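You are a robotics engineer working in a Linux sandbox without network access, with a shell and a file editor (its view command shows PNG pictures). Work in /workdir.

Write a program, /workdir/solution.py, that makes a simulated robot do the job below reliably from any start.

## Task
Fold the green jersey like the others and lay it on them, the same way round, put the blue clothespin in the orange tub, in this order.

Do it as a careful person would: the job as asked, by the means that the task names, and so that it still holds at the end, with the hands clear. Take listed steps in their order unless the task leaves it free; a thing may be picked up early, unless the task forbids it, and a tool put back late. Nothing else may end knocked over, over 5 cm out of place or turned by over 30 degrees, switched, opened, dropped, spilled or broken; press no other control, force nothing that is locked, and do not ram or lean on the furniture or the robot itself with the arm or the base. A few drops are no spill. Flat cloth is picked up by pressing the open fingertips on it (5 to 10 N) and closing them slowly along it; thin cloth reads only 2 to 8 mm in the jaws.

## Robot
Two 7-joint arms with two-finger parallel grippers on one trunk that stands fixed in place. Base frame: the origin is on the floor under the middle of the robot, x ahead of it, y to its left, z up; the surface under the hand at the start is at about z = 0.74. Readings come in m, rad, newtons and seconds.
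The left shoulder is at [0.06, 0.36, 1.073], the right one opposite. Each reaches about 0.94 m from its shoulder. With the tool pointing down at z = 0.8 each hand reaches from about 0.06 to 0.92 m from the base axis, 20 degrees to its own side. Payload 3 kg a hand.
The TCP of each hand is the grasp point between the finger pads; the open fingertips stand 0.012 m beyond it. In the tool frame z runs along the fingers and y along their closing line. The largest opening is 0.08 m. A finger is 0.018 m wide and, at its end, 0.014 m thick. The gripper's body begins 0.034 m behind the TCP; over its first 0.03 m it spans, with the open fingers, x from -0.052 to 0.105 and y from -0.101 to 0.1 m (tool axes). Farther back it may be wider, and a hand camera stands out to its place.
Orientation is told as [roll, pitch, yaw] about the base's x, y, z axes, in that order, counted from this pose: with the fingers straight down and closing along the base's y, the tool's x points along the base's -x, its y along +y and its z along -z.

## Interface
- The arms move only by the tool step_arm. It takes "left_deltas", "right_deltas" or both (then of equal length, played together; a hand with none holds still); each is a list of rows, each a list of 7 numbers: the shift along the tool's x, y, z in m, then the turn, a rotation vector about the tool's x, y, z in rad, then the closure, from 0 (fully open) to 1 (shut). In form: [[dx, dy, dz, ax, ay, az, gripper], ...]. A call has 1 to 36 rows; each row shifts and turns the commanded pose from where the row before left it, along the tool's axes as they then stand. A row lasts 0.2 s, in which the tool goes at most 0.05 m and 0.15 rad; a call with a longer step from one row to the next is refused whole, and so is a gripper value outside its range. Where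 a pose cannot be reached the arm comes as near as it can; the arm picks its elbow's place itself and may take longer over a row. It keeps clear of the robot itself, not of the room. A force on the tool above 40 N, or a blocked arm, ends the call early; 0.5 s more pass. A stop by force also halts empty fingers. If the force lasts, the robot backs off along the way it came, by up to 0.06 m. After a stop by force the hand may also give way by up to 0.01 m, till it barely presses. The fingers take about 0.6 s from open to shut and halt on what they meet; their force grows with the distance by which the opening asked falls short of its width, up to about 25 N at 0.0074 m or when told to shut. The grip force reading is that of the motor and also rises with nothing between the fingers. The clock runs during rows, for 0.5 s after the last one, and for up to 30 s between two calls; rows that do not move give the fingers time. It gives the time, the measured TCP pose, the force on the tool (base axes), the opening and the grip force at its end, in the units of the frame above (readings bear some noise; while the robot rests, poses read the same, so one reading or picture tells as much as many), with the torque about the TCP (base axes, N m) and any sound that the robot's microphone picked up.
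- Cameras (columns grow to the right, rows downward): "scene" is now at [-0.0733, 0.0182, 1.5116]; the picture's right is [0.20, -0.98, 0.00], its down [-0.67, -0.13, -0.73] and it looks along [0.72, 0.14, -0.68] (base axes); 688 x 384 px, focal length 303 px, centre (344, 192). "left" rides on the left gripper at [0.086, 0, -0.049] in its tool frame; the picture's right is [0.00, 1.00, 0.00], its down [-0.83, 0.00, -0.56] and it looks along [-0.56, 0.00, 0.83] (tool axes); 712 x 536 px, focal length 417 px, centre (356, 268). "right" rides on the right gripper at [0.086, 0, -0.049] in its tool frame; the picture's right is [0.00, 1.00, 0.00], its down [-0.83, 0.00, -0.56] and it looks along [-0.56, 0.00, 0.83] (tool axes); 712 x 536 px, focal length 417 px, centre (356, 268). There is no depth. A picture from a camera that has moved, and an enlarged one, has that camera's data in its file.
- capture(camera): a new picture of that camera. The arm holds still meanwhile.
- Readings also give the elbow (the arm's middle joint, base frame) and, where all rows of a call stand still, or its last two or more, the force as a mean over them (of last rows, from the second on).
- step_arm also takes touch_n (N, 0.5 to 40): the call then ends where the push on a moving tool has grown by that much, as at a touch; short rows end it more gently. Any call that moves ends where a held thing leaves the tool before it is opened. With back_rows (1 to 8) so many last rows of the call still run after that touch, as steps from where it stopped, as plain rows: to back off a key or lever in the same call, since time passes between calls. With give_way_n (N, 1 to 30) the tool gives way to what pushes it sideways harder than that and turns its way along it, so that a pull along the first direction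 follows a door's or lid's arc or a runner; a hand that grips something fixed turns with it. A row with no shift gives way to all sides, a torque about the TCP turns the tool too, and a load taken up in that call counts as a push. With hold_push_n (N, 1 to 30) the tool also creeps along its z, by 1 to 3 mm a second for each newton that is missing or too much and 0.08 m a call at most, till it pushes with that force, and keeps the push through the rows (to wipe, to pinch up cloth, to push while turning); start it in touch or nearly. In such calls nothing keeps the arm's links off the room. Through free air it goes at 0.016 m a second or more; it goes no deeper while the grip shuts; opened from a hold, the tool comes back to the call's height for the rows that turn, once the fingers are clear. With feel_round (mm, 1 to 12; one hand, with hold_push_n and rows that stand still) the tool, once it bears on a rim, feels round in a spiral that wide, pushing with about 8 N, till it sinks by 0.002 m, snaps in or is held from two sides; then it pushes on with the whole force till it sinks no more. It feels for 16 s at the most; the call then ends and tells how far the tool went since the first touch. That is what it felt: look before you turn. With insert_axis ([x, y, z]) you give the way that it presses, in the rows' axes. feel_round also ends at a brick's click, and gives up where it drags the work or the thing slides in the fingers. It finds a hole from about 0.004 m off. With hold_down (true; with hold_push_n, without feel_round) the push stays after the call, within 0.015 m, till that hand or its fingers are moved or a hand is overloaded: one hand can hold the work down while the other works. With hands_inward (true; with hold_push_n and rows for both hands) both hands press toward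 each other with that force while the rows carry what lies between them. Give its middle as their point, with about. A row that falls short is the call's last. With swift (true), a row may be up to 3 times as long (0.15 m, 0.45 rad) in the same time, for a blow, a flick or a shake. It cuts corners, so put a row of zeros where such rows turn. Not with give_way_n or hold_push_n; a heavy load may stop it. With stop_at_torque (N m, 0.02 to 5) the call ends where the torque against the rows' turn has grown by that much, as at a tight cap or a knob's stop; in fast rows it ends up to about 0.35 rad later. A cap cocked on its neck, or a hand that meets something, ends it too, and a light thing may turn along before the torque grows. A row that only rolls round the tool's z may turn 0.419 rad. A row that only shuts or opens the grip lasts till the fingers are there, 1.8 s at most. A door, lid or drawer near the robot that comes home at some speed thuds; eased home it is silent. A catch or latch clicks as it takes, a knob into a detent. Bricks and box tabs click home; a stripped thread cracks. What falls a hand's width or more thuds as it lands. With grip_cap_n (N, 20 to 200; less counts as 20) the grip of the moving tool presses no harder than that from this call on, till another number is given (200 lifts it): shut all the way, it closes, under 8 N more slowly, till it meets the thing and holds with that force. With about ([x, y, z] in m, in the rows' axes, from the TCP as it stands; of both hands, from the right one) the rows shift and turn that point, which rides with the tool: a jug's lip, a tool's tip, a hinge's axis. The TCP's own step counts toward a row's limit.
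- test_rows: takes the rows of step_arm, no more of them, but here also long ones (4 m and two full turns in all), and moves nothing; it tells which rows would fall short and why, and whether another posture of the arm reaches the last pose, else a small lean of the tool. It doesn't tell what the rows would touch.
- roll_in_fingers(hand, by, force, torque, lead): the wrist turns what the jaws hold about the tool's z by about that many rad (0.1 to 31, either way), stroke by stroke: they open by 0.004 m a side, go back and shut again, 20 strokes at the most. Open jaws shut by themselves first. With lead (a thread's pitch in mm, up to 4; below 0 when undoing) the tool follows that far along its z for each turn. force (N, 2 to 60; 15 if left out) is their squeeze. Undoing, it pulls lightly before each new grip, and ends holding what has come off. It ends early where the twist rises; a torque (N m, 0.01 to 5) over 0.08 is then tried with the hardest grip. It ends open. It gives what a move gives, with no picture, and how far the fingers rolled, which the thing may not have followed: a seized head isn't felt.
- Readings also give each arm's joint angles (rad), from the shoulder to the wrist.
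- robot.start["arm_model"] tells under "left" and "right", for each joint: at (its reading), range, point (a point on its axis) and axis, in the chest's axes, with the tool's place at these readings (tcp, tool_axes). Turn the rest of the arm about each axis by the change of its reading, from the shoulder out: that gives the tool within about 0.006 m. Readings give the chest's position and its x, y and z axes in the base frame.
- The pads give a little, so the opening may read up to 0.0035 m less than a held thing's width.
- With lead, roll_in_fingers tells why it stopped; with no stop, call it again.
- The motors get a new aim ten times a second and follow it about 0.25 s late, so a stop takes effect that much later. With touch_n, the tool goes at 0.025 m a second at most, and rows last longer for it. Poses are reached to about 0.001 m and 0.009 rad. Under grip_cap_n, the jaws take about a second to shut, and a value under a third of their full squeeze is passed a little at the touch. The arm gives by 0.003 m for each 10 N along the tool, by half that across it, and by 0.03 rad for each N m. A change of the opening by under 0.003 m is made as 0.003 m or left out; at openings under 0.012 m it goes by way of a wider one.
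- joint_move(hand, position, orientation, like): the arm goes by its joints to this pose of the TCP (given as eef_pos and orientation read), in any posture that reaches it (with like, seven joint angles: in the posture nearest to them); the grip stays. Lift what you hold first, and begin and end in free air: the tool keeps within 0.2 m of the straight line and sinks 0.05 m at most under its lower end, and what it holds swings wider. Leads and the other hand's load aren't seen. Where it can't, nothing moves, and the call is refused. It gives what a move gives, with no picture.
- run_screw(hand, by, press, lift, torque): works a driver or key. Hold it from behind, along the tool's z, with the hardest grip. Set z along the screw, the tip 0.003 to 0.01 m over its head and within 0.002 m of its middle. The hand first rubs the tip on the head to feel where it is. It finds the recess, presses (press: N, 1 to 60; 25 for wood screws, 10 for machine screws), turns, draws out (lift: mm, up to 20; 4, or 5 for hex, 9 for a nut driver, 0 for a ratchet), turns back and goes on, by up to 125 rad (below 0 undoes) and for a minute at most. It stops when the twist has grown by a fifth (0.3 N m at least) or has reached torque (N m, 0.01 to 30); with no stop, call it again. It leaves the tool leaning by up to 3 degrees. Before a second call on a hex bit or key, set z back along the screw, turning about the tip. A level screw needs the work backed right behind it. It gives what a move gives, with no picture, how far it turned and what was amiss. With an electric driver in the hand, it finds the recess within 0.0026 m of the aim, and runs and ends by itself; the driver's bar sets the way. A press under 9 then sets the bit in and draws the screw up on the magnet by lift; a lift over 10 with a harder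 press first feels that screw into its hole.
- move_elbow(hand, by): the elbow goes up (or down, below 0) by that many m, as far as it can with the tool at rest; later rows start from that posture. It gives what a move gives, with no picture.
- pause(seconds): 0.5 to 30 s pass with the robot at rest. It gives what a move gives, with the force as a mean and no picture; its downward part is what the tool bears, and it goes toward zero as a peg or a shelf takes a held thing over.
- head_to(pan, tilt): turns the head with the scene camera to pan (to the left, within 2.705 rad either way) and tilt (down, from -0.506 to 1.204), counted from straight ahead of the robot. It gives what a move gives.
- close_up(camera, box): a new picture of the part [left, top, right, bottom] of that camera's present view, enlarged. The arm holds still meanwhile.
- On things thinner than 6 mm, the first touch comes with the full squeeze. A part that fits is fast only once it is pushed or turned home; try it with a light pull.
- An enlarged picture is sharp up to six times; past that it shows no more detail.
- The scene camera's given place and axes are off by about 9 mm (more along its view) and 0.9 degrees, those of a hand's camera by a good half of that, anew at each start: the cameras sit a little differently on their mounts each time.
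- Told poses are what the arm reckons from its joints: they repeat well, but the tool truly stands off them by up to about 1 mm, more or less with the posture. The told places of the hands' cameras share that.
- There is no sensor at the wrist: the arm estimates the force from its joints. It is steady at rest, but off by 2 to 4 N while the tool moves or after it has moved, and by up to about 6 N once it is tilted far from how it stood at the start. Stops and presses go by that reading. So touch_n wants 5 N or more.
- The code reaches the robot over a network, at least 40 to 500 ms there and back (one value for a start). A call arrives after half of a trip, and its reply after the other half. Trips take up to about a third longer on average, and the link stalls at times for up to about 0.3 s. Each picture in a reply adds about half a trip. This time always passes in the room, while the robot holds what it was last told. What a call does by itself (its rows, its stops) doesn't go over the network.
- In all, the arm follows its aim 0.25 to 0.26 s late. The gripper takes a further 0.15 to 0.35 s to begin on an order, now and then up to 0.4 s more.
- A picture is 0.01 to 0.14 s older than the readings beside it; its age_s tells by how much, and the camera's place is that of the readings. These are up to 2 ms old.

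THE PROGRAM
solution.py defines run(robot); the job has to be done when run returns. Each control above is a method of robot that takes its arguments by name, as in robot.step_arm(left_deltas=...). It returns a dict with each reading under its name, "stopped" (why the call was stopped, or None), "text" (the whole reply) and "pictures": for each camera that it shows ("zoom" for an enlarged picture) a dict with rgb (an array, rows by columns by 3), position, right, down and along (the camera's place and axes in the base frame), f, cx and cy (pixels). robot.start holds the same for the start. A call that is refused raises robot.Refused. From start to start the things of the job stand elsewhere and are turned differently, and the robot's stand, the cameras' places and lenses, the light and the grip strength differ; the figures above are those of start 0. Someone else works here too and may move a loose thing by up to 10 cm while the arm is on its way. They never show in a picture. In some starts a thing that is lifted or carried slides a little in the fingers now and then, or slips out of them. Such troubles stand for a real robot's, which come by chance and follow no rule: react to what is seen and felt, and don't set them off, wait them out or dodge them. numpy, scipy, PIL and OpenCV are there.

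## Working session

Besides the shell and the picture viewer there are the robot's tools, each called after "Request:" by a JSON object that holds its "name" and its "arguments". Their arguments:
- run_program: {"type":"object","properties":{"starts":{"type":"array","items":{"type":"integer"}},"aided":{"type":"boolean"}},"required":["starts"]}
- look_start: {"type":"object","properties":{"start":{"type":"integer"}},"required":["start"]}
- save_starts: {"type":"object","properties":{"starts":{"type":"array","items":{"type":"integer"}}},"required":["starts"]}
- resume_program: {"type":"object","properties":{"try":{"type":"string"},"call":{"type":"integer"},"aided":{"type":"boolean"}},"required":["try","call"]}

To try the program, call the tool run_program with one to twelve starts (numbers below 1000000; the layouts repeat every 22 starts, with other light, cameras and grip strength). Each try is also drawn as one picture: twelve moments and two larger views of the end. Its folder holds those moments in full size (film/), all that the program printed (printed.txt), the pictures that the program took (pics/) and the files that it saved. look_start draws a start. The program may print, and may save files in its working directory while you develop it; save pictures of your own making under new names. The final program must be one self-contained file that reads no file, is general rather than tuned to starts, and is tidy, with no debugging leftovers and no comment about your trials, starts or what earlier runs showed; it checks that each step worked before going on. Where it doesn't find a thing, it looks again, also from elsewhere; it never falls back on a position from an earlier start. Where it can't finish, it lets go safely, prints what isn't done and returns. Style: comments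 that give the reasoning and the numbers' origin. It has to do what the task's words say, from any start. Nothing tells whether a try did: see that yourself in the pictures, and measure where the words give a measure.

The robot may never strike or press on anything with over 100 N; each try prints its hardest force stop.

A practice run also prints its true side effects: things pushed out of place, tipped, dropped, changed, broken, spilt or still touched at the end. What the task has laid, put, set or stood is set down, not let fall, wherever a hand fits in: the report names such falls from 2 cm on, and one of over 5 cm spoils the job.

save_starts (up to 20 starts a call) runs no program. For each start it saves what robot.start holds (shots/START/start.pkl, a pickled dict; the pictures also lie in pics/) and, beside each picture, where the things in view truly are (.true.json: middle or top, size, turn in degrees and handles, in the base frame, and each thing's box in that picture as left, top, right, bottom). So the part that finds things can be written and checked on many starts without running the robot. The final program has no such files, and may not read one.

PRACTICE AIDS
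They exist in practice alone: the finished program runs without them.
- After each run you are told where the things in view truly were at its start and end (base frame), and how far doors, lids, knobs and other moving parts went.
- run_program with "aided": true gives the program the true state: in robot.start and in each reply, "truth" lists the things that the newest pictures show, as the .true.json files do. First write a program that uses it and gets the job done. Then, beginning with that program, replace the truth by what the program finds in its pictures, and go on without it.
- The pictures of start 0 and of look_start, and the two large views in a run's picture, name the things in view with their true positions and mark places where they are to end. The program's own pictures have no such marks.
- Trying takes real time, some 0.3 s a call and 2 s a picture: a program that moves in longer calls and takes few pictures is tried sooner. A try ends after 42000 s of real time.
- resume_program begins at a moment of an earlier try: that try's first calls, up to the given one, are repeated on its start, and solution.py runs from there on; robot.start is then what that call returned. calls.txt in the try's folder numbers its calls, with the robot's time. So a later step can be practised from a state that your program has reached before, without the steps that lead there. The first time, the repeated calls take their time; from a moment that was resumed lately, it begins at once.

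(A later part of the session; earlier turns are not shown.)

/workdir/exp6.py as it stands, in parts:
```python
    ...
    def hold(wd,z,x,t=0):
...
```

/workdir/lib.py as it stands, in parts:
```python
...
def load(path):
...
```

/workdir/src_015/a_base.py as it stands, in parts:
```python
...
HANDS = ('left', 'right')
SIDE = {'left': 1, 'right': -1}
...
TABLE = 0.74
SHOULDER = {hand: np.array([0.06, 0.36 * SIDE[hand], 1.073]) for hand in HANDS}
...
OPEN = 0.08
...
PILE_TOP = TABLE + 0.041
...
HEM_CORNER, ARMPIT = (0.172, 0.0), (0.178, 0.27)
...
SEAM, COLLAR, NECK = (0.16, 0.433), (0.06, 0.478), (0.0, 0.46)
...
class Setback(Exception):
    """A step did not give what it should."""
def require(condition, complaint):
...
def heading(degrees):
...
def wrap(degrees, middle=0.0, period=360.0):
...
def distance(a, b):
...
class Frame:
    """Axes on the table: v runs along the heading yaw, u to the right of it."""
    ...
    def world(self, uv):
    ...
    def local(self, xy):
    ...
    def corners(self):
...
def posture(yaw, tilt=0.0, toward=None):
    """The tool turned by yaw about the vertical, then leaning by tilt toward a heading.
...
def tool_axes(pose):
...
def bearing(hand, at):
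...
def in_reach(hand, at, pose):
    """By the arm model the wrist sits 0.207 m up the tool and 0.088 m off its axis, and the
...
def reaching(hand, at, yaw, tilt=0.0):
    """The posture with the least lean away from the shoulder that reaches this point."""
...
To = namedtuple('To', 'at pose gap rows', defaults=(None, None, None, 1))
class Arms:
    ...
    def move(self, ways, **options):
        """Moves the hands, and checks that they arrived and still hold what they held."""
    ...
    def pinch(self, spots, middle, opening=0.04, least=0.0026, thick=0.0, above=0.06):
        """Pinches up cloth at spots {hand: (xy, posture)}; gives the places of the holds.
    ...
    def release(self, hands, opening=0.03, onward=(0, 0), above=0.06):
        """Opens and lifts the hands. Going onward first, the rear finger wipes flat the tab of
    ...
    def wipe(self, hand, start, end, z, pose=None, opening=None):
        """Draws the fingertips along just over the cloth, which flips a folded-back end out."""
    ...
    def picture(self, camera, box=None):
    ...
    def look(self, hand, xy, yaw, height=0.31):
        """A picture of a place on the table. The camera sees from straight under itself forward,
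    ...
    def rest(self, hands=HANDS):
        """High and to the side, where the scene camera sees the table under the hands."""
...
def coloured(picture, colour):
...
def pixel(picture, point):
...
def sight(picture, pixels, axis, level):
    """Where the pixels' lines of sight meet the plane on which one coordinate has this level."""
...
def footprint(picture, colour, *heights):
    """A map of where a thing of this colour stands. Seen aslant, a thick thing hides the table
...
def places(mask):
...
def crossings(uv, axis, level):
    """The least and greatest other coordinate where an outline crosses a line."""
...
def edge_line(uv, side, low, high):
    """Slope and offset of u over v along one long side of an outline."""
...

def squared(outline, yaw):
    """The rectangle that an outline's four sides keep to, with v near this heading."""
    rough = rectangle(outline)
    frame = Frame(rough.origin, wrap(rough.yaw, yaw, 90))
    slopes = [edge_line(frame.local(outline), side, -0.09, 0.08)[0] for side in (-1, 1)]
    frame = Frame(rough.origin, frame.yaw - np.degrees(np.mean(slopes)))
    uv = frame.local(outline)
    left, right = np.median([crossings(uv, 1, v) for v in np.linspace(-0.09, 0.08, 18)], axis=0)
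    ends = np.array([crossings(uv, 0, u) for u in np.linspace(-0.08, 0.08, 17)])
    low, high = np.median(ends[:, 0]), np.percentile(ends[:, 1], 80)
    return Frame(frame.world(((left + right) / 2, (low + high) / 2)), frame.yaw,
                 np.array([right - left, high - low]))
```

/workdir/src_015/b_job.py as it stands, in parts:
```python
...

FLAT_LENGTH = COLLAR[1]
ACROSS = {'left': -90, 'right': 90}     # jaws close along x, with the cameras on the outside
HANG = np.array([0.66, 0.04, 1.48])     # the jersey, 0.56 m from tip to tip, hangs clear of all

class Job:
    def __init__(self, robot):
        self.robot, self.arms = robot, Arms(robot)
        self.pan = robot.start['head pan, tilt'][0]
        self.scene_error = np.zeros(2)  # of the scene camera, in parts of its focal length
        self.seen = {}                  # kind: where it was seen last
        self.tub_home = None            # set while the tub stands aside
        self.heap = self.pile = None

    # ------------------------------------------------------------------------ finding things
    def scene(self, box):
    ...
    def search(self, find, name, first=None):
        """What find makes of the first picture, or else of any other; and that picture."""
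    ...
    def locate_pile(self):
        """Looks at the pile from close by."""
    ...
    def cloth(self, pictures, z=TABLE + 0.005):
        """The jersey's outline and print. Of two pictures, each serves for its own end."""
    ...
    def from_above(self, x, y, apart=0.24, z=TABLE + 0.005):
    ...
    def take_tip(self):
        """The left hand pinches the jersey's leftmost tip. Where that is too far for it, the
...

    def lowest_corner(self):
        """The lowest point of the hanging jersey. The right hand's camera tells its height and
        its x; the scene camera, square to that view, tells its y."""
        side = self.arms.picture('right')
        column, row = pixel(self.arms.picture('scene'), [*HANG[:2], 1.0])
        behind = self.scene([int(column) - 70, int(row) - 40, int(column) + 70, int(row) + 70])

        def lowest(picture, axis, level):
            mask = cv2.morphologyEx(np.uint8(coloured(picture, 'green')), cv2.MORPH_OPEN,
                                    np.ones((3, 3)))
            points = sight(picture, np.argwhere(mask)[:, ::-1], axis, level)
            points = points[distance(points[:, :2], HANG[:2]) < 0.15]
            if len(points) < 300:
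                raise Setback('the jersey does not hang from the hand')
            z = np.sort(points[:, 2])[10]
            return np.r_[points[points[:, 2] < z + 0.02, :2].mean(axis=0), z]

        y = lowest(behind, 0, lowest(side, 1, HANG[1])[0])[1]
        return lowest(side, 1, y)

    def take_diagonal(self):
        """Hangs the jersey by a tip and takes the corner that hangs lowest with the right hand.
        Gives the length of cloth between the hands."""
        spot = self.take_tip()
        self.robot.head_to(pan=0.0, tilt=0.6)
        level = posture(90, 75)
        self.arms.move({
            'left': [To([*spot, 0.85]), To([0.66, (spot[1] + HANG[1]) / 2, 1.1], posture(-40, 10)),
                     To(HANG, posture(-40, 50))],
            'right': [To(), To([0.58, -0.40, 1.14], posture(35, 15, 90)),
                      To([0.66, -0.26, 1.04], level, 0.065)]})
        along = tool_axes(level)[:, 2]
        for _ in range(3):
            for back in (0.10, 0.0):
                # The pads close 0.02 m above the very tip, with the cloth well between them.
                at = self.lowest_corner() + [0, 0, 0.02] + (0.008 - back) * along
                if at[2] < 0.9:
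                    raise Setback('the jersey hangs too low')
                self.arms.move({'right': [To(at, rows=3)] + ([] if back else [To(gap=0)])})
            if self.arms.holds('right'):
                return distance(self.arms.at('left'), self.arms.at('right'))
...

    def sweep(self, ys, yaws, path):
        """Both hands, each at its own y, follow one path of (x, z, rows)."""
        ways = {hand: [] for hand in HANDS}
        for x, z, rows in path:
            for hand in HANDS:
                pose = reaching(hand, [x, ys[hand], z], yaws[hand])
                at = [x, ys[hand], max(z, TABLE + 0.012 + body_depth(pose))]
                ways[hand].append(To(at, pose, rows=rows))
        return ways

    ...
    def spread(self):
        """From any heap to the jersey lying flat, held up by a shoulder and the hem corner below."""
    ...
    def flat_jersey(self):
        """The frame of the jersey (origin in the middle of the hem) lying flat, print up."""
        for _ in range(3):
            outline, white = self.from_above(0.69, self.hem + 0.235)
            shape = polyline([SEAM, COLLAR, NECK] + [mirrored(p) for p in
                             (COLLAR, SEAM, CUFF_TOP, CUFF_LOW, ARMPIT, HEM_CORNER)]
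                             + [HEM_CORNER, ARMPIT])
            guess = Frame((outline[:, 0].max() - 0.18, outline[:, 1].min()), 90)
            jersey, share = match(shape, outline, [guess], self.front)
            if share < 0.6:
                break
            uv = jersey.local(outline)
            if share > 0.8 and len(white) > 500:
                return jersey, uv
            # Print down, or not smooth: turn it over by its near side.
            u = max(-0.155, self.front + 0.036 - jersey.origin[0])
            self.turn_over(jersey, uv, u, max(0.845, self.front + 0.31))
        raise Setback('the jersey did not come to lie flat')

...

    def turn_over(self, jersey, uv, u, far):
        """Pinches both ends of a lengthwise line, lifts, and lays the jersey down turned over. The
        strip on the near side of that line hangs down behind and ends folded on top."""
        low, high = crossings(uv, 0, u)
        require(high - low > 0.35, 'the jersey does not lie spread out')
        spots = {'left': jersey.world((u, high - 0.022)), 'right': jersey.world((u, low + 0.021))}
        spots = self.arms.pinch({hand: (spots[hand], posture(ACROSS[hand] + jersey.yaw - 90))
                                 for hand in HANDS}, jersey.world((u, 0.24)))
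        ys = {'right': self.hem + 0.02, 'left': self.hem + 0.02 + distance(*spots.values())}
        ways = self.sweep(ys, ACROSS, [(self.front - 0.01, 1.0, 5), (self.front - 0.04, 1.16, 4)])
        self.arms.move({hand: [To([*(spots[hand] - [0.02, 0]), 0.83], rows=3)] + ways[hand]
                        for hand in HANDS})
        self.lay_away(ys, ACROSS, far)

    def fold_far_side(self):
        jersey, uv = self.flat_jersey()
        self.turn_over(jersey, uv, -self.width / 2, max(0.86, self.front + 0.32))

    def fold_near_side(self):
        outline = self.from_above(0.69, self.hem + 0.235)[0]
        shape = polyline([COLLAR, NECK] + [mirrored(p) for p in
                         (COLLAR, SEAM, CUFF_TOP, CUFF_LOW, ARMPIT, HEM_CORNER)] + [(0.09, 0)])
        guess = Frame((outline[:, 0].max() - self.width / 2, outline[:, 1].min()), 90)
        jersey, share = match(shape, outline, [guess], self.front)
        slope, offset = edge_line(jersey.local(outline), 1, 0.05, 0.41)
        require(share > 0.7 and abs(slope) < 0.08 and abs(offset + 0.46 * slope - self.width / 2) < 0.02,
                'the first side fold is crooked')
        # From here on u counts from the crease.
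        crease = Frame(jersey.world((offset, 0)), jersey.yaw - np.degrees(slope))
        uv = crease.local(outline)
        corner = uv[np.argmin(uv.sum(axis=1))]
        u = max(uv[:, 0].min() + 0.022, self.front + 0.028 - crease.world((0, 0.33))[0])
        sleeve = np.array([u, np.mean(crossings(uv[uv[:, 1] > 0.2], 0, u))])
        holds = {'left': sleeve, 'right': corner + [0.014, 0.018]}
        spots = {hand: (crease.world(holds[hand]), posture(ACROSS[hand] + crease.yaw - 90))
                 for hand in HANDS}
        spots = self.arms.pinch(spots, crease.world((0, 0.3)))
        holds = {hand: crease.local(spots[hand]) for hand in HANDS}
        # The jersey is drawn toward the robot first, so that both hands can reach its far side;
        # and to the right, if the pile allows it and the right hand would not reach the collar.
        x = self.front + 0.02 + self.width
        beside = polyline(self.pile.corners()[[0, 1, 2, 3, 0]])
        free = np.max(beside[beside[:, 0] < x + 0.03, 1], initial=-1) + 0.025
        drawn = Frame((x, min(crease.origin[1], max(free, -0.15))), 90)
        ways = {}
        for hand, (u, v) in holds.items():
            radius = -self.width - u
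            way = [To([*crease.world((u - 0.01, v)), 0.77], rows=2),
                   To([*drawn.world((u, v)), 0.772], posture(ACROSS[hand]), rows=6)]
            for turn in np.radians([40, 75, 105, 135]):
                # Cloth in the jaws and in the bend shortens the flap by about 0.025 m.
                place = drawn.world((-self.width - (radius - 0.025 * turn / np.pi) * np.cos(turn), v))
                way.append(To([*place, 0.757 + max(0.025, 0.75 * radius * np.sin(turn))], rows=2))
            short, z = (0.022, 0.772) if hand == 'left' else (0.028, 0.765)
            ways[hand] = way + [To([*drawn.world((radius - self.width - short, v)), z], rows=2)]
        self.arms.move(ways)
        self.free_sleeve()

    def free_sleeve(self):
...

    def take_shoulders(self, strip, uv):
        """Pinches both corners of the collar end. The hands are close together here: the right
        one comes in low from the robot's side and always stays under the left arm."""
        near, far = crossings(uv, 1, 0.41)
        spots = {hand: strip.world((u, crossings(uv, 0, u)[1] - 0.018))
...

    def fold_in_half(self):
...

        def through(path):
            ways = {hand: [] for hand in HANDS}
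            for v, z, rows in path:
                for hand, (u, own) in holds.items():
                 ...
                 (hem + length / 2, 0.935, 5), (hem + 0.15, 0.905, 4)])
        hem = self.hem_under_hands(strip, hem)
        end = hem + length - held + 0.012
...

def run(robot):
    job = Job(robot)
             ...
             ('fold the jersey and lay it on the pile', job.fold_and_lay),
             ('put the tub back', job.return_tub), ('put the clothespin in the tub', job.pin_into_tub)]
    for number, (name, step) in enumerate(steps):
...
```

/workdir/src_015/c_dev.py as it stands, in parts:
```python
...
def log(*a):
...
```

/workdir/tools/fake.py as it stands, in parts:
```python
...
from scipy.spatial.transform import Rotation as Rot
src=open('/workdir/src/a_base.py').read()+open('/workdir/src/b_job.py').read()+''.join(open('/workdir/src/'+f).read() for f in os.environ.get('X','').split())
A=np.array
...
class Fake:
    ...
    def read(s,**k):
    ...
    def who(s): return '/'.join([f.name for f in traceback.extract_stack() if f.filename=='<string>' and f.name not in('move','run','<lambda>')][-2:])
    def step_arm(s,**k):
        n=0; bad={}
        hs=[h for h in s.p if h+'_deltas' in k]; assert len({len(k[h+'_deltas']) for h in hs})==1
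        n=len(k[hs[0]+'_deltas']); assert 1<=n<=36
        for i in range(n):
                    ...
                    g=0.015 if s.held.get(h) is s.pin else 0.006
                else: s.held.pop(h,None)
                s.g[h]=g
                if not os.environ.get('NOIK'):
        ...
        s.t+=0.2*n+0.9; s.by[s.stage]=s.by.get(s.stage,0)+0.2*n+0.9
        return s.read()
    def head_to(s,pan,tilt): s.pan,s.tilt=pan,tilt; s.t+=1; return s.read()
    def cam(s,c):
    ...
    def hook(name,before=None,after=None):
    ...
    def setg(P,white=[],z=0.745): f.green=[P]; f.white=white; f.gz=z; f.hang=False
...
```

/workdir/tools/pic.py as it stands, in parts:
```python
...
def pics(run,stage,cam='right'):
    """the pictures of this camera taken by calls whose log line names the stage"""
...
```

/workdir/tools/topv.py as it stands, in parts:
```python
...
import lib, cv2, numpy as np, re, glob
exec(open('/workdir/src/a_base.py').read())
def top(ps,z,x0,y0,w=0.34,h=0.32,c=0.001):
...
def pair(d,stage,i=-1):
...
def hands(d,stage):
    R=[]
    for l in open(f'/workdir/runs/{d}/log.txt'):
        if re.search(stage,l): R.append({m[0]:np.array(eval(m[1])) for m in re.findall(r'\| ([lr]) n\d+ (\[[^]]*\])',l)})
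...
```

```bash
cd /workdir; python3 - <<'E'
s=open('src/b_job.py').read()
def rep(a,b,n=1):
    global s
    assert s.count(a)>=1,a
    s=s.replace(a,b)
def between(a,b,new):
    global s
    i=s.index(a); j=s.index(b,i); s=s[:i]+new+s[j:]

rep("        self.heap = self.pile = None\n","        self.pile_home = None           # set while the pile is out of its place\n        self.heap = self.pile = None\n")

between("    def lowest_corner(self):","    def sweep(self",'''    def lowest_corner(self):
        """The lowest point of the hanging jersey, and how broad that corner looks to the right
        hand. This hand's camera tells its height and its x; the scene camera tells its y."""
        side = self.arms.picture('right')
        column, row = pixel(self.arms.picture('scene'), [*HANG[:2], 1.0])
        behind = self.scene([int(column) - 70, int(row) - 40, int(column) + 70, int(row) + 70])

        def lowest(picture, axis, level):
            mask = cv2.morphologyEx(np.uint8(coloured(picture, 'green')), cv2.MORPH_OPEN,
                                    np.ones((3, 3)))
            points = sight(picture, np.argwhere(mask)[:, ::-1], axis, level)
            points = points[distance(points[:, :2], HANG[:2]) < 0.15]
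            require(len(points) > 300, 'the jersey does not hang from the hand')
            z = np.sort(points[:, 2])[10]
            tip = points[points[:, 2] < z + 0.02, :2]
            return np.r_[tip.mean(axis=0), z], np.ptp(tip[:, 0])

        y = lowest(behind, 0, lowest(side, 1, HANG[1])[0][0])[0][1]
        return lowest(side, 1, y)

    def take_diagonal(self):
        """Hangs the jersey by a tip and takes the corner that hangs lowest with the right hand.
        Gives the length of cloth between the hands."""
        spot = self.take_tip()
        self.robot.head_to(pan=0.0, tilt=0.6)
        level = posture(90, 75)
        self.arms.move({
            'left': [To([*spot, 0.85]), To([0.66, (spot[1] + HANG[1]) / 2, 1.1], posture(-70, 10, -40)),
                     To(HANG, posture(-70, 50, -40))],
            'right': [To(), To([0.58, -0.40, 1.14], posture(35, 15, 90)),
                      To([0.66, -0.26, 1.04], level, 0.065)]})
        # Jaws that close within the cloth's plane roll its front against its back, which leaves
        # pleats. Seen square on, the lowest 0.02 m of a right-angled corner are 0.04 m broad.
        tip, breadth = self.lowest_corner()
        if breadth > 0.04:
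            self.arms.move({'left': [To(pose=posture(-110, 50, -40), rows=8), To(rows=4)]})
            tip = self.lowest_corner()[0]
        along = tool_axes(level)[:, 2]
        for _ in range(3):
            require(tip[2] > 0.88, 'the jersey hangs too low')
            # The pads close 0.02 m above the very tip, with the cloth well between them.
            self.arms.move({'right': [To(tip + [0, 0, 0.02] - 0.092 * along, rows=3)]})
            at = self.lowest_corner()[0] + [0, 0, 0.02] + 0.008 * along
            require(at[2] > 0.9, 'the jersey hangs too low')
            self.arms.move({'right': [To(at, rows=3), To(gap=0)]})
            if self.arms.holds('right'):
                return distance(self.arms.at('left'), self.arms.at('right'))
            self.arms.move({'right': [To(gap=0.065), To(at - 0.14 * along, rows=3)]})
            tip = self.lowest_corner()[0]
        raise Setback('the hanging corner could not be caught')

''')

rep("""            if share > 0.8 and len(white) > 500:
                return jersey, uv
            # Print down, or not smooth: turn it over by its near side.
            u = max(-0.155, self.front + 0.036 - jersey.origin[0])
            self.turn_over(jersey, uv, u, max(0.845, self.front + 0.31))
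""","""            if share > 0.72 and len(white) > 500:
                return jersey, uv
            # Print down, or not smooth: turn it over by its near side.
            u = max(crossings(uv, 1, 0.03)[0] + 0.02, self.front + 0.036 - jersey.origin[0])
            self.turn_over(jersey, uv, {'left': max(u, -0.155), 'right': u},
                           max(0.845, self.front + 0.31))
""")
between("    def turn_over(self","        spots = self.arms.pinch({hand: (spots[hand], posture(ACROSS[hand] + jersey.yaw",'''    def turn_over(self, jersey, uv, u, far):
        """Pinches both ends of a lengthwise line, lifts, and lays the jersey down turned over. The
        strip on the near side of that line hangs down behind and ends folded on top."""
        low, high = crossings(uv, 0, u['right'])[0], crossings(uv, 0, u['left'])[1]
        require(high - low > 0.35, 'the jersey does not lie spread out')
        spots = {'left': jersey.world((u['left'], high - 0.022)),
                 'right': jersey.world((u['right'], low + 0.021))}
''')
rep("for hand in HANDS}, jersey.world((u, 0.24)))","for hand in HANDS}, jersey.world((u['right'], 0.24)))")
between("    def fold_far_side(self):","        corner = uv[np.argmin(uv.sum(axis=1))]",'''    def fold_far_side(self):
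        jersey, uv = self.flat_jersey()
        # The near side lies smoothest, so the flap is measured from there. At the sloping
        # shoulder the crease settles 0.013 m outside the hold.
        hem = crossings(uv, 1, 0.03)[0] + HEM_CORNER[0] - self.width / 2
        u = {'left': 0.013 - self.width / 2, 'right': np.clip(hem, -0.125, -0.075)}
        self.turn_over(jersey, uv, u, max(0.86, self.front + 0.32))

    def folded_length(self, outline, sides):
        """A frame along one or both long edges of a lengthwise fold, with its origin on the hem;
        and the outline in that frame."""
        rough = Frame((outline[:, 0].mean(), outline[:, 1].min()), 90)
        slope, offset = np.mean([edge_line(rough.local(outline), side, 0.05, 0.41)
                                 for side in sides], axis=0)
        frame = Frame(rough.world((offset, 0)), 90 - np.degrees(slope))
        uv = frame.local(outline)
        left, right = crossings(uv, 1, 0.08)
        hem = np.median([crossings(uv, 0, u)[0] for u in np.linspace(left, right, 13)[2:-2]])
        frame.origin = frame.world((0, hem))
        return frame, frame.local(outline)

    def fold_near_side(self):
        crease, uv = self.folded_length(self.from_above(0.69, self.hem + 0.235)[0], [1])
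        flaws = [collar_middle(uv) + self.width / 2, uv[:, 1].max() - FLAT_LENGTH,
                 crossings(uv, 1, 0.04)[0] + self.width / 2 + HEM_CORNER[0]]
        require(np.abs(flaws).max() < 0.03, 'the first side fold is crooked')
''')
between("        self.free_sleeve()\n","    def take_shoulders",'''        cuff = self.arms.at('left')[:2]
        self.arms.release(HANDS, onward=(0.035, 0))
        self.arms.wipe('left', cuff - [0.055, 0], cuff + [0.05, 0], TABLE + 0.029, opening=0.01)

    def strip(self):
        """The frame of the jersey folded lengthwise, and its outline in that frame."""
        outline = self.from_above(self.front + 0.13, self.hem + 0.235, z=TABLE + 0.008)[0]
        strip, uv = self.folded_length(outline, [-1, 1])
        flaws = [np.ptp(crossings(uv, 1, v)) - self.width for v in (0.03, 0.24, 0.42)]
        flaws += [collar_middle(uv), uv[:, 1].max() - FLAT_LENGTH]
        require(np.abs(flaws).max() < 0.03, 'the second side fold is crooked')
        return strip, uv

''')
between("        def through(path):\n            ways = {hand: [] for hand in HANDS}\n            for v, z, rows in path:","def run(robot):",'''        def through(path, aside=0.0):
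            ways = {hand: [] for hand in HANDS}
            for v, z, rows in path:
                for hand, (u, own) in holds.items():
                    at = [*strip.world((u + aside, v + own - held)), z]
                    pose = posture(strip.yaw + 90, 36 + 6 * (z > 0.9), -10)
                    if hand == 'left':
                        pose = reaching(hand, at, poses[hand][0])
                    elif v > held - 0.05:
                        pose = poses[hand]
                    ways[hand].append(To(at, pose, rows=rows))
            self.arms.move(ways)

        # Lifting the collar end by 0.2 m draws the hem 0.1 m after it. It is drawn on till the
        # left hand can reach it, at y = -0.10.
        pull = max(0.0, -0.10 - strip.origin[1] - 0.10)
        hem = 0.10 + pull
        through([(held - 0.005, 0.80, 3), (held, 0.95, 6), (held + pull, 0.95, 1 + int(pull / 0.025)),
                 (hem + length / 2, 0.935, 5), (hem + 0.15, 0.905, 4)])
        aside, hem = self.hem_under_hands(strip, hem)
        aside -= np.mean([u for u, _ in holds.values()])
        end = hem + length - held + 0.012
        through([(end + 0.05, 0.85, 4), (end + 0.012, 0.80, 3), (end, 0.775, 3)], aside)
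        self.arms.release(HANDS, onward=-0.035 * heading(strip.yaw))
        x, y = strip.world((aside, hem + length / 4))
        self.arms.move({'right': [To(self.arms.at('right') - [0.03, 0.1, 0], posture(175, 22, -40)),
                                  To([x - 0.03, y - 0.3, 1.0], posture(150))],
                        'left': [To(), To([self.arms.at('left')[0], y + 0.05, 0.98])]})
        self.arms.rest(['left'])
        return Frame((x, y), strip.yaw - 180)

    def hem_under_hands(self, strip, expected):
        """The middle of the hem, which wanders sideways as it is drawn along."""
        mask = footprint(self.arms.picture('right'), 'green', TABLE + 0.006)
        uv = strip.local(places(mask))
        uv = uv[(abs(uv[:, 0]) < 0.15) & (abs(uv[:, 1] - expected) < 0.08)]
        require(len(uv) > 200, 'the hem is not under the hands')
        hem = np.median([crossings(uv, 0, u)[0] for u in np.linspace(-0.06, 0.05, 11)])
        edges = np.median([crossings(uv, 1, hem + v) for v in (0.015, 0.025, 0.035)], axis=0)
        return edges.mean(), hem

    # ------------------------------------------------------------------------ onto the pile

    def folded(self, guess, z):
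        """The rectangle of the folded jersey, with v toward its collar; and its outline."""
        outline = self.cloth([self.arms.look('right', guess.origin, 90)], z)[0]
        bundle = squared(outline, guess.yaw)
        require(abs(bundle.size - self.pile.size).max() < 0.03,
                'the jersey is not folded to the size of the others')
        return bundle, bundle.local(outline)

    def drag_pile(self, goal):
        """Slides the pile under the open fingertips. They grip it better than the table does,
        so with 8 N it follows them, turns included, and nothing on it shifts."""
        pile, turn = self.pile, wrap(goal.yaw - self.pile.yaw)
        far = max(pile, goal, key=lambda end: distance(end.origin, SHOULDER['right'][:2]))
        toward = bearing('right', far.origin)
        beyond = distance(far.origin, SHOULDER['right'][:2]) - 0.77
        spot = far.origin - np.clip(beyond, 0, 0.06) * heading(toward)
        tilt = np.hypot(*reaching('right', [*spot, PILE_TOP], toward)[1:])
        way = []
        for part in np.linspace(0, 1, 4 + int(distance(pile.origin, goal.origin) / 0.02)):
            frame = Frame(pile.origin + part * (goal.origin - pile.origin), pile.yaw + part * turn)
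            way.append((frame.world(far.local(spot)),
                        posture(wrap(frame.yaw - far.yaw) + toward, tilt)))
        xy, pose = way[0]
        self.arms.move({'right': [To([*xy, PILE_TOP + 0.1], pose, OPEN),
                                  To([*xy, PILE_TOP + 0.05], rows=2)]})
        require(self.arms.move({'right': [To([*xy, PILE_TOP], rows=10)]}, touch_n=6),
                'the pile is not under the hand')
        z = self.arms.at('right')[2]
        self.arms.move({'right': [To(rows=3)] + [To([*xy, z], pose) for xy, pose in way[1:]]},
                       hold_push_n=8)
        self.arms.release(['right'], OPEN)
        self.pile = Frame(goal.origin, goal.yaw, pile.size)

    def fetch_pile(self, bundle):
        """Brings the pile next to the bundle, and turns its collar end toward the left hand."""
        goal = Frame((self.front + 0.10, min(-0.29, bundle.corners()[:, 1].min() - 0.19)), 25)
        self.locate_pile()
        for _ in range(3):
            before = self.pile
            self.pile_home = self.pile_home or before
            self.drag_pile(goal)
            self.locate_pile()
            if distance(self.pile.origin, goal.origin) < 0.02 and abs(self.pile.yaw - goal.yaw) < 10:
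                return
        raise Setback('the pile could not be drawn near')

    def return_pile(self):
        if self.pile_home:
            self.drag_pile(self.pile_home)
            self.pile_home = None

    def take_bundle(self, bundle, uv):
        """Scoops up both corners of the collar end; held there, no flap can fall open. The outer
        fingers come down beyond the hem, or it would stay behind."""
        holds = {}
        for hand in HANDS:
            u = -SIDE[hand] * (bundle.size[0] / 2 - 0.024)
            holds[hand] = bundle.world((u, crossings(uv, 0, u)[1] - 0.027))
        leaning = [posture(bundle.yaw - 90, tilt, bundle.yaw + 90) for tilt in range(0, 37, 3)]
        poses = {'right': posture(bundle.yaw + 90, 30),
                 'left': next((pose for pose in leaning if
                               in_reach('left', [*holds['left'], TABLE], pose)), leaning[-1])}
        x, y = holds['right']
        self.arms.move({'left': [To([*holds['left'], 0.98], poses['left'], 0.064)],
                        'right': [To([x, y - 0.25, 0.93], posture(0), 0.064)]})
        self.arms.move({'right': [To([x - 0.01, y - 0.1, 0.87], poses['right']), To([x, y, 0.82])]})
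        holds = self.arms.pinch({hand: (holds[hand], poses[hand]) for hand in HANDS},
                                bundle.origin, 0.064, 0.005, 0.002, 0.05)
        return {hand: bundle.local(holds[hand]) for hand in HANDS}

    def lay_on_pile(self, bundle, uv):
        """Lifts the bundle till it hangs, swings it round, and lays it down crease first."""
        holds, pile = self.take_bundle(bundle, uv), self.pile
        held = np.mean([v for _, v in holds.values()])
        hang = bundle.size[1] / 2 + held - GATHERED

        def through(path):
            ways = {hand: [] for hand in HANDS}
            for frame, back, z, rows in path:
                for hand in HANDS:
                    xy = frame.world(holds[hand] - [0, back])
                    pose = posture(frame.yaw + 90, 30 if frame is bundle else 15)
                    if hand == 'left':      # with reach to spare for wiping out the tab
                        pose = reaching(hand, [*xy + 0.05 * frame.axes[1], z], frame.yaw - 90)
                    ways[hand].append(To([*xy, z], pose, rows=rows))
            self.arms.move(ways)

        top = PILE_TOP + hang + 0.035
        path = [(bundle, 0.005, 0.80, 3), (bundle, 0.06, 0.91, 4), (bundle, 0.10, top, 4)]
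        start, end = bundle.world((0, held - 0.10)), pile.world((0, -bundle.size[1] / 2))
        for part in (0.25, 0.5, 0.75, 1):
            frame = Frame(start + part * (end - start), bundle.yaw + part * wrap(pile.yaw - bundle.yaw))
            path.append((frame, held, top, 4))
        through(path)
        self.hanging()
        through([(pile, GATHERED + back, PILE_TOP + height, rows) for back, height, rows in
                 [(hang, hang + 0.015, 3), (hang - 0.025, hang - 0.015, 3), (0.09, 0.115, 4),
                  (0.04, 0.075, 3), (0.012, 0.045, 3), (0.0, 0.03, 2)]])
        self.arms.release(HANDS, 0.04, 0.05 * pile.axes[1])
        self.arms.rest(['left'])
        self.hanging()
        self.arms.wipe('right', pile.world((0, 0.005)), pile.world((0, pile.size[1] / 2 + 0.012)),
                       PILE_TOP + 0.039, posture(pile.yaw), OPEN)

    def hanging(self):
        pass

    def check_on_pile(self):
        laid = self.folded(self.pile, PILE_TOP + 0.012)[0]
        require(abs(self.pile.local(laid.origin)).max() < 0.025, 'the folded jersey lies askew')

    def fold_and_lay(self):
        self.width = self.pile.size[0] + 0.004
        self.spread()
        self.fold_far_side()
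        self.fold_near_side()
        bundle, uv = self.folded(self.fold_in_half(), TABLE + 0.010)
        self.fetch_pile(bundle)
        self.lay_on_pile(bundle, uv)
        self.check_on_pile()
        self.heap = None


''')
rep("FLAT_LENGTH = COLLAR[1]\n","FLAT_LENGTH = COLLAR[1]\nGATHERED = 0.025                        # of the bundle's length, by jaws that close from 0.064 m\n")
rep("""             ('put the tub back', job.return_tub),""","""             ('put the pile back', job.return_pile),
             ('put the tub back', job.return_tub),""")
open('src/b_job.py','w').write(s)
a=open('src/a_base.py').read()
a=a.replace('''def squared(outline, yaw):''','''def collar_middle(uv):
    """Where the collar lies across an outline whose v runs up the jersey."""
    return np.mean(crossings(uv, 1, uv[:, 1].max() - 0.02))


def squared(outline, yaw):''')
open('src/a_base.py','w').write(a)
E
cat > /tmp/a.py <<'E'
exec(open('tools/topv.py').read())
exec(open('src/b_job.py').read())
J=Job.__new__(Job); w=0.211
for d in sorted(glob.glob('runs/01[45]_start*')):
    d=d[5:]; out=d
    try:
        o=J.cloth(pair(d,'fold_near_side/from'))[0]; c,uv=J.folded_length(o,[1])
        out+=' first '+str(np.round(np.array([collar_middle(uv)+w/2,uv[:,1].max()-FLAT_LENGTH,crossings(uv,1,0.04)[0]+w/2+0.172])*1000).astype(int))
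        o=J.cloth(pair(d,'strip/from'),TABLE+0.008)[0]; S,uv=J.folded_length(o,[-1,1])
        out+=' strip '+str(np.round(np.array([np.ptp(crossings(uv,1,v))-w for v in (0.03,0.24,0.42)]+[collar_middle(uv),uv[:,1].max()-FLAT_LENGTH])*1000).astype(int))
        hem=float(re.search(r'hem_under_hands ([-\d.]+)',open(f'runs/{d}/log.txt').read())[1])
        class A: picture=lambda s,c: lib.load(pics(d,'hem_under')[0])
        J.arms=A(); out+=' hem '+str(np.round(np.array(J.hem_under_hands(S,max(0.1,-0.11-S.origin[1]))),3))+f' was {hem}'
    except Exception as e: out+=' '+repr(e)[:40]
    B=[]
    for f in pics(d,'lowest_corner')[:2]:
        p=lib.load(f); mask=cv2.morphologyEx(np.uint8(coloured(p,'green')),cv2.MORPH_OPEN,np.ones((3,3)))
        P=sight(p,np.argwhere(mask)[:,::-1],1,0.04); P=P[distance(P[:,:2],HANG[:2])<0.15]; z=np.sort(P[:,2])[10]; B.append(round(np.ptp(P[P[:,2]<z+0.02,0])*1000))
    print(out,'breadth',B)
E
python3 /tmp/a.py
```

```text
014_start271 first [-3  6 -5] strip [-10 -13 -20  -8  10] hem [0.011 0.154] was 0.149 breadth [35, 41]
014_start66 first [ 7 10  3] strip [-29 -11  -5   3  12] hem [0.014 0.134] was 0.134 breadth [51, 83]
014_start68 first [ 4  2 17] strip [-15 -17  -9   2   6] hem [-0.007  0.153] was 0.154 breadth [45, 48]
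014_start69 first [-3  7  2] strip [-15 -21 -23  -2  10] hem [-0.022  0.164] was 0.164 breadth [39, 48]
014_start70 first [ 0  1 -3] strip [-3 -3 -9  1 -1] hem [-0.002  0.113] was 0.114 breadth [29, 46]
014_start72 first [ -8  -1 -11] strip [-19  -5 -11  -1   0] hem [-0.002  0.178] was 0.178 breadth [43, 93]
014_start74 first [-5  7 -7] strip [-21 -11  -3  -2   6] hem [-0.002  0.175] was 0.175 breadth [51, 49]
014_start75 first [-2 14  5] strip [-13 -21 -19  -5  13] hem [-0.012  0.171] was 0.172 breadth [41, 49]
014_start82 first [-1 13 -2] strip [-11 -15 -17   0  14] hem [0.006 0.158] was 0.16 breadth [39, 44]
014_start83 IndexError('list index out of range') breadth [46, 48]
014_start84 first [-20  12 -37] strip [-11  -5  -1 -15  17] hem [0.003 0.188] was 0.189 breadth [53, 49]
014_start85 first [ -1  10 -13] strip [-23   9  21  -4  12] hem [0.009 0.138] was 0.138 breadth [50, 88]
015_start103 IndexError('list index out of range') breadth [54, 50]
015_start104 first [-6 22 -7] strip [-15 -17 -13  -5  23] hem [-0.016  0.167] was 0.167 breadth [43, 50]
015_start105 first [ -6  11 -23] strip [-13 -15  -5  -8   9] hem [0.013 0.109] was 0.109 breadth [47, 48]
015_start106 first [ 6  6 11] strip [-19 -11 -11   0   6] TypeError("'NoneType' object is not subs breadth [36, 46]
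015_start293 first [-5 19  6] strip [ -3 -23 -31  -9  12] hem [0.017 0.158] was 0.156 breadth [34, 36]
015_start89 first [4 7 8] strip [-15 -13 -15   1   8] hem [0.008 0.126] was 0.126 breadth [49, 68]
015_start90 first [-16  14 -12] strip [-17 -55 -41 -17  -1] hem [0.004 0.118] was 0.118 breadth [48, 48]
015_start93 first [-5  8 25] strip [ 24 -13 -10   4   9] hem [0.005 0.175] was 0.175 breadth [38, 46]
015_start94 IndexError('list index out of range') breadth [45, 44]
015_start96 first [-3 16 -1] strip [-11 -15 -11  -1  14] hem [0.034 0.222] was 0.222 breadth [36, 41]
015_start97 first [-4  1 20] strip [25  7  7  7  4] hem [-0.004  0.154] was 0.154 breadth [51, 48]
015_start99 first [ 0 21  2] strip [  1 -15 -17  -6  19] hem [-0.009  0.132] was 0.132 breadth [43, 98]
```

```bash
cd /workdir; sed -n 80,200p tools/fake.py | cut -c1-330
```

```text
        for z in(.745,.76,.78): poly(s.tub.corners(),z,(220,110,30))
        poly(s.tub.world([[.015,-.038],[.031,-.038],[.031,.038],[.015,.038]]),.756,(220,190,30))
        for z in(.745,.756): poly(s.pin.corners(),z,(30,80,180))
        if s.hang:
            p=s.p['left']; 
            for d in([.04,0,0],[0,.04,0]): poly([p,p+d-A([0,0,.3]),p-[0,0,.55],p-d-A([0,0,.3])],0,(40,140,90))
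        else:
            for g in s.green: poly(g,s.gz,(40,140,90))
            for g in s.white: poly(g,s.gz,(240,240,240))
        pic['rgb']=np.uint8(np.clip(im+np.random.default_rng(0).normal(0,2,im.shape),0,255)); s.t+=0.5; return pic
    def capture(s,camera): return {'pictures':{camera:s.draw(*s.cam(camera))}}
    def close_up(s,camera,box):
        pic,shape=s.cam(camera); k=shape[1]/(box[2]-box[0]); pic['f']*=k; pic['cx']=(pic['cx']-box[0])*k; pic['cy']=(pic['cy']-box[1])*k
        assert box[0]>=0 and box[1]>=0 and box[2]<=shape[1] and box[3]<=shape[0],box
        return {'pictures':{'zoom':s.draw(pic,(int((box[3]-box[1])*k),shape[1]))}}
def go(n):
    G={'START':n}; exec(src,G); f=Fake(n,G); f.by={}; f.stage=''; F=G['Frame']; Job=G['Job']; m=G['mirrored']; jobs=[]
    half=[G[k] for k in('HEM_CORNER','ARMPIT','CUFF_LOW','CUFF_TOP','SEAM','COLLAR')]; full=A(half+[G['NECK']]+[m(p) for p in half[::-1]])
    def hook(name,before=None,after=None):
        if not hasattr(Job,name): return
        g=getattr(Job,name)
        def w(j,*a,**k):
            if not jobs: jobs.append(j)
            old=f.stage; f.stage=name
            if before: before(j)
            r=g(j,*a,**k)
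            if after: after(j)
            f.stage=old; return r
        setattr(Job,name,w)
    def setg(P,white=[],z=0.745): f.green=[P]; f.white=white; f.gz=z; f.hang=False
    rel=G['Arms'].release
    def release(a,hands,*r,**k):
        if f.stage=='take_tip' and 'left' not in hands: f.green=[f.green[0]+[0,0.2]]
        return rel(a,hands,*r,**k)
    G['Arms'].release=release
    for name in('survey','clear_table','spread','return_tub','pin_into_tub','fold_far_side','fold_in_half'): hook(name)
    hook('take_tip',after=lambda j:setattr(f,'hang',True))
    def diag(j):
        mid=np.clip(-0.04,j.hem+0.235,j.hem+0.27); fr=F((0,0),42); fr=F(A([0.46+0.4*(j.front-.51)-.025,mid-0.27])-fr.world(G['HEM_CORNER']),42); setg(fr.world(full))
    hook('take_diagonal',after=diag)
    hook('flat_jersey',before=lambda j:setg(F((max(.845,j.front+.31)-.165,j.hem),90).world(full),[F((.68,j.hem),90).world([[-.04,.15],[.04,.15],[.04,.3],[-.04,.3]])]))
    hook('fold_near_side',before=lambda j:setg(F((max(.86,j.front+.32)-.105,j.hem),90).world([[.105,0],[.105,.455],G['COLLAR'],G['NECK']]+[m(p) for p in half[::-1]])))
    hook('strip',before=lambda j:setg(F((j.front+.02+.105,min(j.hem,-0.122)),90).world([[.105,0],[.105,.455],G['COLLAR'],G['NECK'],m(G['COLLAR']),[-.105,.455],[-.105,0]])))
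    hook('hem_under_hands',before=lambda j:setg(f.green[0]+[0,max(0.1,-0.11-j.hem)]))
    hook('bundle',before=lambda j:setg(F((j.front+.125,max(min(j.hem,-.122)+.1,-.11)+.118),-90,A([.21,.235])).corners(),[F((j.front+.125,max(min(j.hem,-.122)+.1,-.11)+.118),-90).world([[-.012,-.117],[.012,-.117],[.02,-.02],[-.02,-.02]])],0.752))
    hook('slide_onto_pile')
    hook('check_on_pile',before=lambda j:setg(F(f.pile.origin+[0.01,0.015],f.pile.yaw+6,f.pile.size).corners(),[f.pile.world([[-.012,-.115],[.012,-.115],[.02,-.02],[-.02,-.02]])],0.793))
    home=f.tub.origin.copy(); hook('spread',before=lambda j:print('   parked tub',home,f.tub.origin.round(3),'pin',f.pin.origin.round(3)))
    try: G['run'](f)
    except Exception: traceback.print_exc()
    j=jobs[0]
    print(f'== {n} t {f.t:.0f} hem {j.hem:.3f} front {j.front:.3f} ends {np.round(j.ends,2)} pile {j.pile.origin.round(3)} {j.pile.yaw:.0f} tub off {np.linalg.norm(f.tub.origin-home):.3f} pin {f.tub.local(f.pin.origin).round(3)}')
    if os.environ.get('T'): print({k:round(v) for k,v in f.by.items()})
    for x in f.notes: print('    ',x)
if __name__=='__main__':
    from multiprocessing import Pool
    import io,contextlib
    def cap(n):
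        b=io.StringIO()
        with contextlib.redirect_stdout(b),contextlib.redirect_stderr(b):
            try: go(n)
            except Exception: traceback.print_exc()
        return b.getvalue()
    with Pool(os.cpu_count()) as P:
        for r in P.imap(cap,[int(a) for a in sys.argv[1:]] or range(22)): print(r,end='')
```

```bash
cd /workdir; python3 - <<'E'
s=open('src/b_job.py').read()
def rep(a,b):
    global s
    assert s.count(a)>=1,a
    s=s.replace(a,b)
rep("posture(-70, 10, -40)","posture(-75, 10, -40)"); rep("posture(-70, 50, -40)","posture(-82, 50, -40)"); rep("posture(-110, 50, -40)","posture(-118, 50, -40)")
rep("if breadth > 0.04:","if breadth > 0.045:")
rep("crease settles 0.013 m outside","crease settles 0.008 m outside"); rep("'left': 0.013 - self.width / 2","'left': 0.008 - self.width / 2")
rep("flaws = [collar_middle(uv) + self.width / 2,","flaws = [collar_offset(uv, -self.width / 2),")
rep("flaws += [collar_middle(uv),","flaws += [collar_offset(uv, 0),")
rep("        holds = {hand: crease.local(spots[hand]) for hand in HANDS}\n","        # Closing from 0.04 m, the jaws gather half of that from the jersey's side.\n        holds = {hand: crease.local(spots[hand]) + [0.02, 0] for hand in HANDS}\n")
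rep("x = self.front + 0.02 + self.width","x = self.front + 0.012 + self.width")
rep("way = [To([*crease.world((u - 0.01, v)), 0.77], rows=2),","way = [To([*crease.world((u - 0.03, v)), 0.77], rows=2),")
rep("""                # Cloth in the jaws and in the bend shortens the flap by about 0.025 m.
                place = drawn.world((-self.width - (radius - 0.025 * turn / np.pi) * np.cos(turn), v))
                way.append(To([*place, 0.757 + max(0.025, 0.75 * radius * np.sin(turn))], rows=2))
            short, z = (0.022, 0.772) if hand == 'left' else (0.028, 0.765)
""","""                place = drawn.world((-self.width - radius * np.cos(turn), v))
                way.append(To([*place, 0.757 + max(0.025, 0.8 * radius * np.sin(turn))], rows=2))
            # The bend takes up a little cloth, and the sleeve ends on top of the other one.
            short, z = (0.004, 0.772) if hand == 'left' else (0.008, 0.765)
""")
open('src/b_job.py','w').write(s)
a=open('src/a_base.py').read()
i=a.index('def collar_middle'); j=a.index('def squared')
a=a[:i]+'''def collar_offset(uv, u):
    """How far the neckline, a dip between two points, lies beside u; v runs up the jersey."""
    offsets = np.arange(-0.046, 0.047, 0.002)
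    left, middle, right = (np.array([crossings(uv, 0, u + point + offset)[1] for offset in offsets])
                           for point in (-COLLAR[0], 0, COLLAR[0]))
    return offsets[np.argmax(np.convolve(left + right - 2 * middle, np.ones(3), 'same'))]


'''+a[j:]
open('src/a_base.py','w').write(a)
f=open('tools/fake.py').read()
f=f.replace("    hook('bundle',before=lambda j:setg(","    hook('fold_in_half',after=lambda j:setg(")
f=f.replace("max(min(j.hem,-.122)+.1,-.11)","max(min(j.hem,-.122)+.1,-.10)").replace("max(0.1,-0.11-j.hem)","max(0.1,-0.10-j.hem)").replace("j.front+.125","j.front+.118").replace("j.front+.02+.105","j.front+.012+.105")
f=f.replace("    hook('slide_onto_pile')\n","    hook('lay_on_pile')\n")
f=f.replace("        n=0; bad={}\n","        n=0; bad={}\n        if 'hold_push_n' in k: s.held['right']=s.pile\n")
f=f.replace("                else: s.held.pop(h,None)\n","                elif 'hold_push_n' not in k: s.held.pop(h,None)\n")
f=f.replace("        return s.read()\n    def head_to","        if 'hold_push_n' in k: s.held.pop('right')\n        if 'touch_n' in k and 'drag_pile' in s.who(): s.p['right'][2]=0.793; return s.read(stopped='touch')\n        return s.read()\n    def head_to")
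open('tools/fake.py','w').write(f)
E
sed -i 's/collar_middle(uv)+w\/2/collar_offset(uv,-w\/2)/; s/collar_middle(uv)/collar_offset(uv,0)/' /tmp/a.py; python3 /tmp/a.py | cut -c1-75; time python3 tools/fake.py 0 1 2 5 8 11 13 14 17 20 | grep -v parked | cut -c1-230
```

```text
014_start271 first [ 6  6 -5] strip [-10 -13 -20 -14  10] hem [0.011 0.154]
014_start66 first [20 10  3] strip [-29 -11  -5  16  12] hem [0.014 0.134] 
014_start68 first [ 8  2 17] strip [-15 -17  -9   8   6] hem [-0.007  0.153
014_start69 first [-6  7  2] strip [-15 -21 -23 -12  10] hem [-0.022  0.164
014_start70 first [ 8  1 -3] strip [-3 -3 -9  0 -1] hem [-0.002  0.113] was
014_start72 first [  6  -1 -11] strip [-19  -5 -11   2   0] hem [-0.002  0.
014_start74 first [ 6  7 -7] strip [-21 -11  -3  -2   6] hem [-0.002  0.175
014_start75 first [-4 14  5] strip [-13 -21 -19 -18  13] hem [-0.012  0.171
014_start82 first [ 6 13 -2] strip [-11 -15 -17  -4  14] hem [0.006 0.158] 
014_start83 IndexError('list index out of range') breadth [46, 48]
014_start84 first [ 10  12 -37] strip [-11  -5  -1   4  17] hem [0.003 0.18
014_start85 first [ 26  10 -13] strip [-23   9  21  28  12] hem [0.009 0.13
015_start103 IndexError('list index out of range') breadth [54, 50]
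015_start104 first [-2 22 -7] strip [-15 -17 -13 -18  23] hem [-0.016  0.16
015_start105 first [ 14  11 -23] strip [-13 -15  -5  -4   9] hem [0.013 0.1
015_start106 first [12  6 11] strip [-19 -11 -11   2   6] TypeError("'NoneT
015_start293 first [-26  19   6] strip [ -3 -23 -31 -32  12] hem [0.017 0.1
015_start89 first [20  7  8] strip [-15 -13 -15   8   8] hem [0.008 0.126] 
015_start90 first [-12  14 -12] strip [-17 -55 -41 -38  -1] hem [0.004 0.11
015_start93 first [-16   8  25] strip [ 24 -13 -10 -10   9] hem [0.005 0.17
015_start94 IndexError('list index out of range') breadth [45, 44]
015_start96 first [-2 16 -1] strip [-11 -15 -11  -8  14] hem [0.034 0.222] 
015_start97 first [ 4  1 20] strip [25  7  7  6  4] hem [-0.004  0.154] was
015_start99 first [-16  21   2] strip [  1 -15 -17 -26  19] hem [-0.009  0.
== 0 t 273 hem -0.098 front 0.509 ends [-0.59  0.69] pile [ 0.787 -0.263] 21 tub off 0.005 pin [-0.011 -0.002]
     lay_on_pile/through {'near': np.float64(0.157)}
== 1 t 273 hem -0.120 front 0.509 ends [-0.59  0.69] pile [ 0.697 -0.255] -2 tub off 0.005 pin [-0.011 -0.002]
     lay_on_pile/through {'near': np.float64(0.157)}
== 2 t 261 hem -0.240 front 0.509 ends [-0.79  0.49] pile [ 0.773 -0.421] -21 tub off 0.000 pin [-0.011 -0.002]
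     lay_on_pile/through {'near': np.float64(0.157)}
== 5 t 263 hem -0.240 front 0.509 ends [-0.79  0.48] pile [ 0.716 -0.479] 30 tub off 0.000 pin [-0.011 -0.002]
     lay_on_pile/through {'near': np.float64(0.157)}
== 8 t 270 hem -0.276 front 0.509 ends [-0.89  0.38] pile [ 0.751 -0.652] 19 tub off 0.000 pin [-0.011 -0.002]
     lay_on_pile/through {'near': np.float64(0.157)}
== 11 t 266 hem -0.203 front 0.509 ends [-0.68  0.59] pile [ 0.84  -0.362] -16 tub off 0.000 pin [-0.011 -0.002]
     lay_on_pile/through {'near': np.float64(0.157)}
Not done: put the tub back; put the clothespin in the tub (the orange tub was not seen clearly).
== 13 t 366 hem -0.340 front 0.509 ends [-1.09  0.18] pile [ 0.841 -0.746] -30 tub off 0.005 pin [0.188 0.516]
     lay_on_pile/through {'near': np.float64(0.157)}
== 14 t 266 hem -0.240 front 0.558 ends [-0.84  0.43] pile [ 0.786 -0.604] -8 tub off 0.000 pin [-0.011  0.002]
     lay_on_pile/through {'near': np.float64(0.158)}
== 17 t 264 hem -0.168 front 0.509 ends [-0.69  0.58] pile [ 0.73  -0.341] -30 tub off 0.000 pin [-0.011  0.002]
     lay_on_pile/through {'near': np.float64(0.157)}
== 20 t 289 hem -0.327 front 0.558 ends [-0.94  0.33] pile [ 0.791 -0.696] -14 tub off 0.000 pin [-0.011 -0.002]
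     lay_on_pile/through {'near': np.float64(0.157)}
real	0m31.382s
user	0m58.772s
sys	0m0.908s
```

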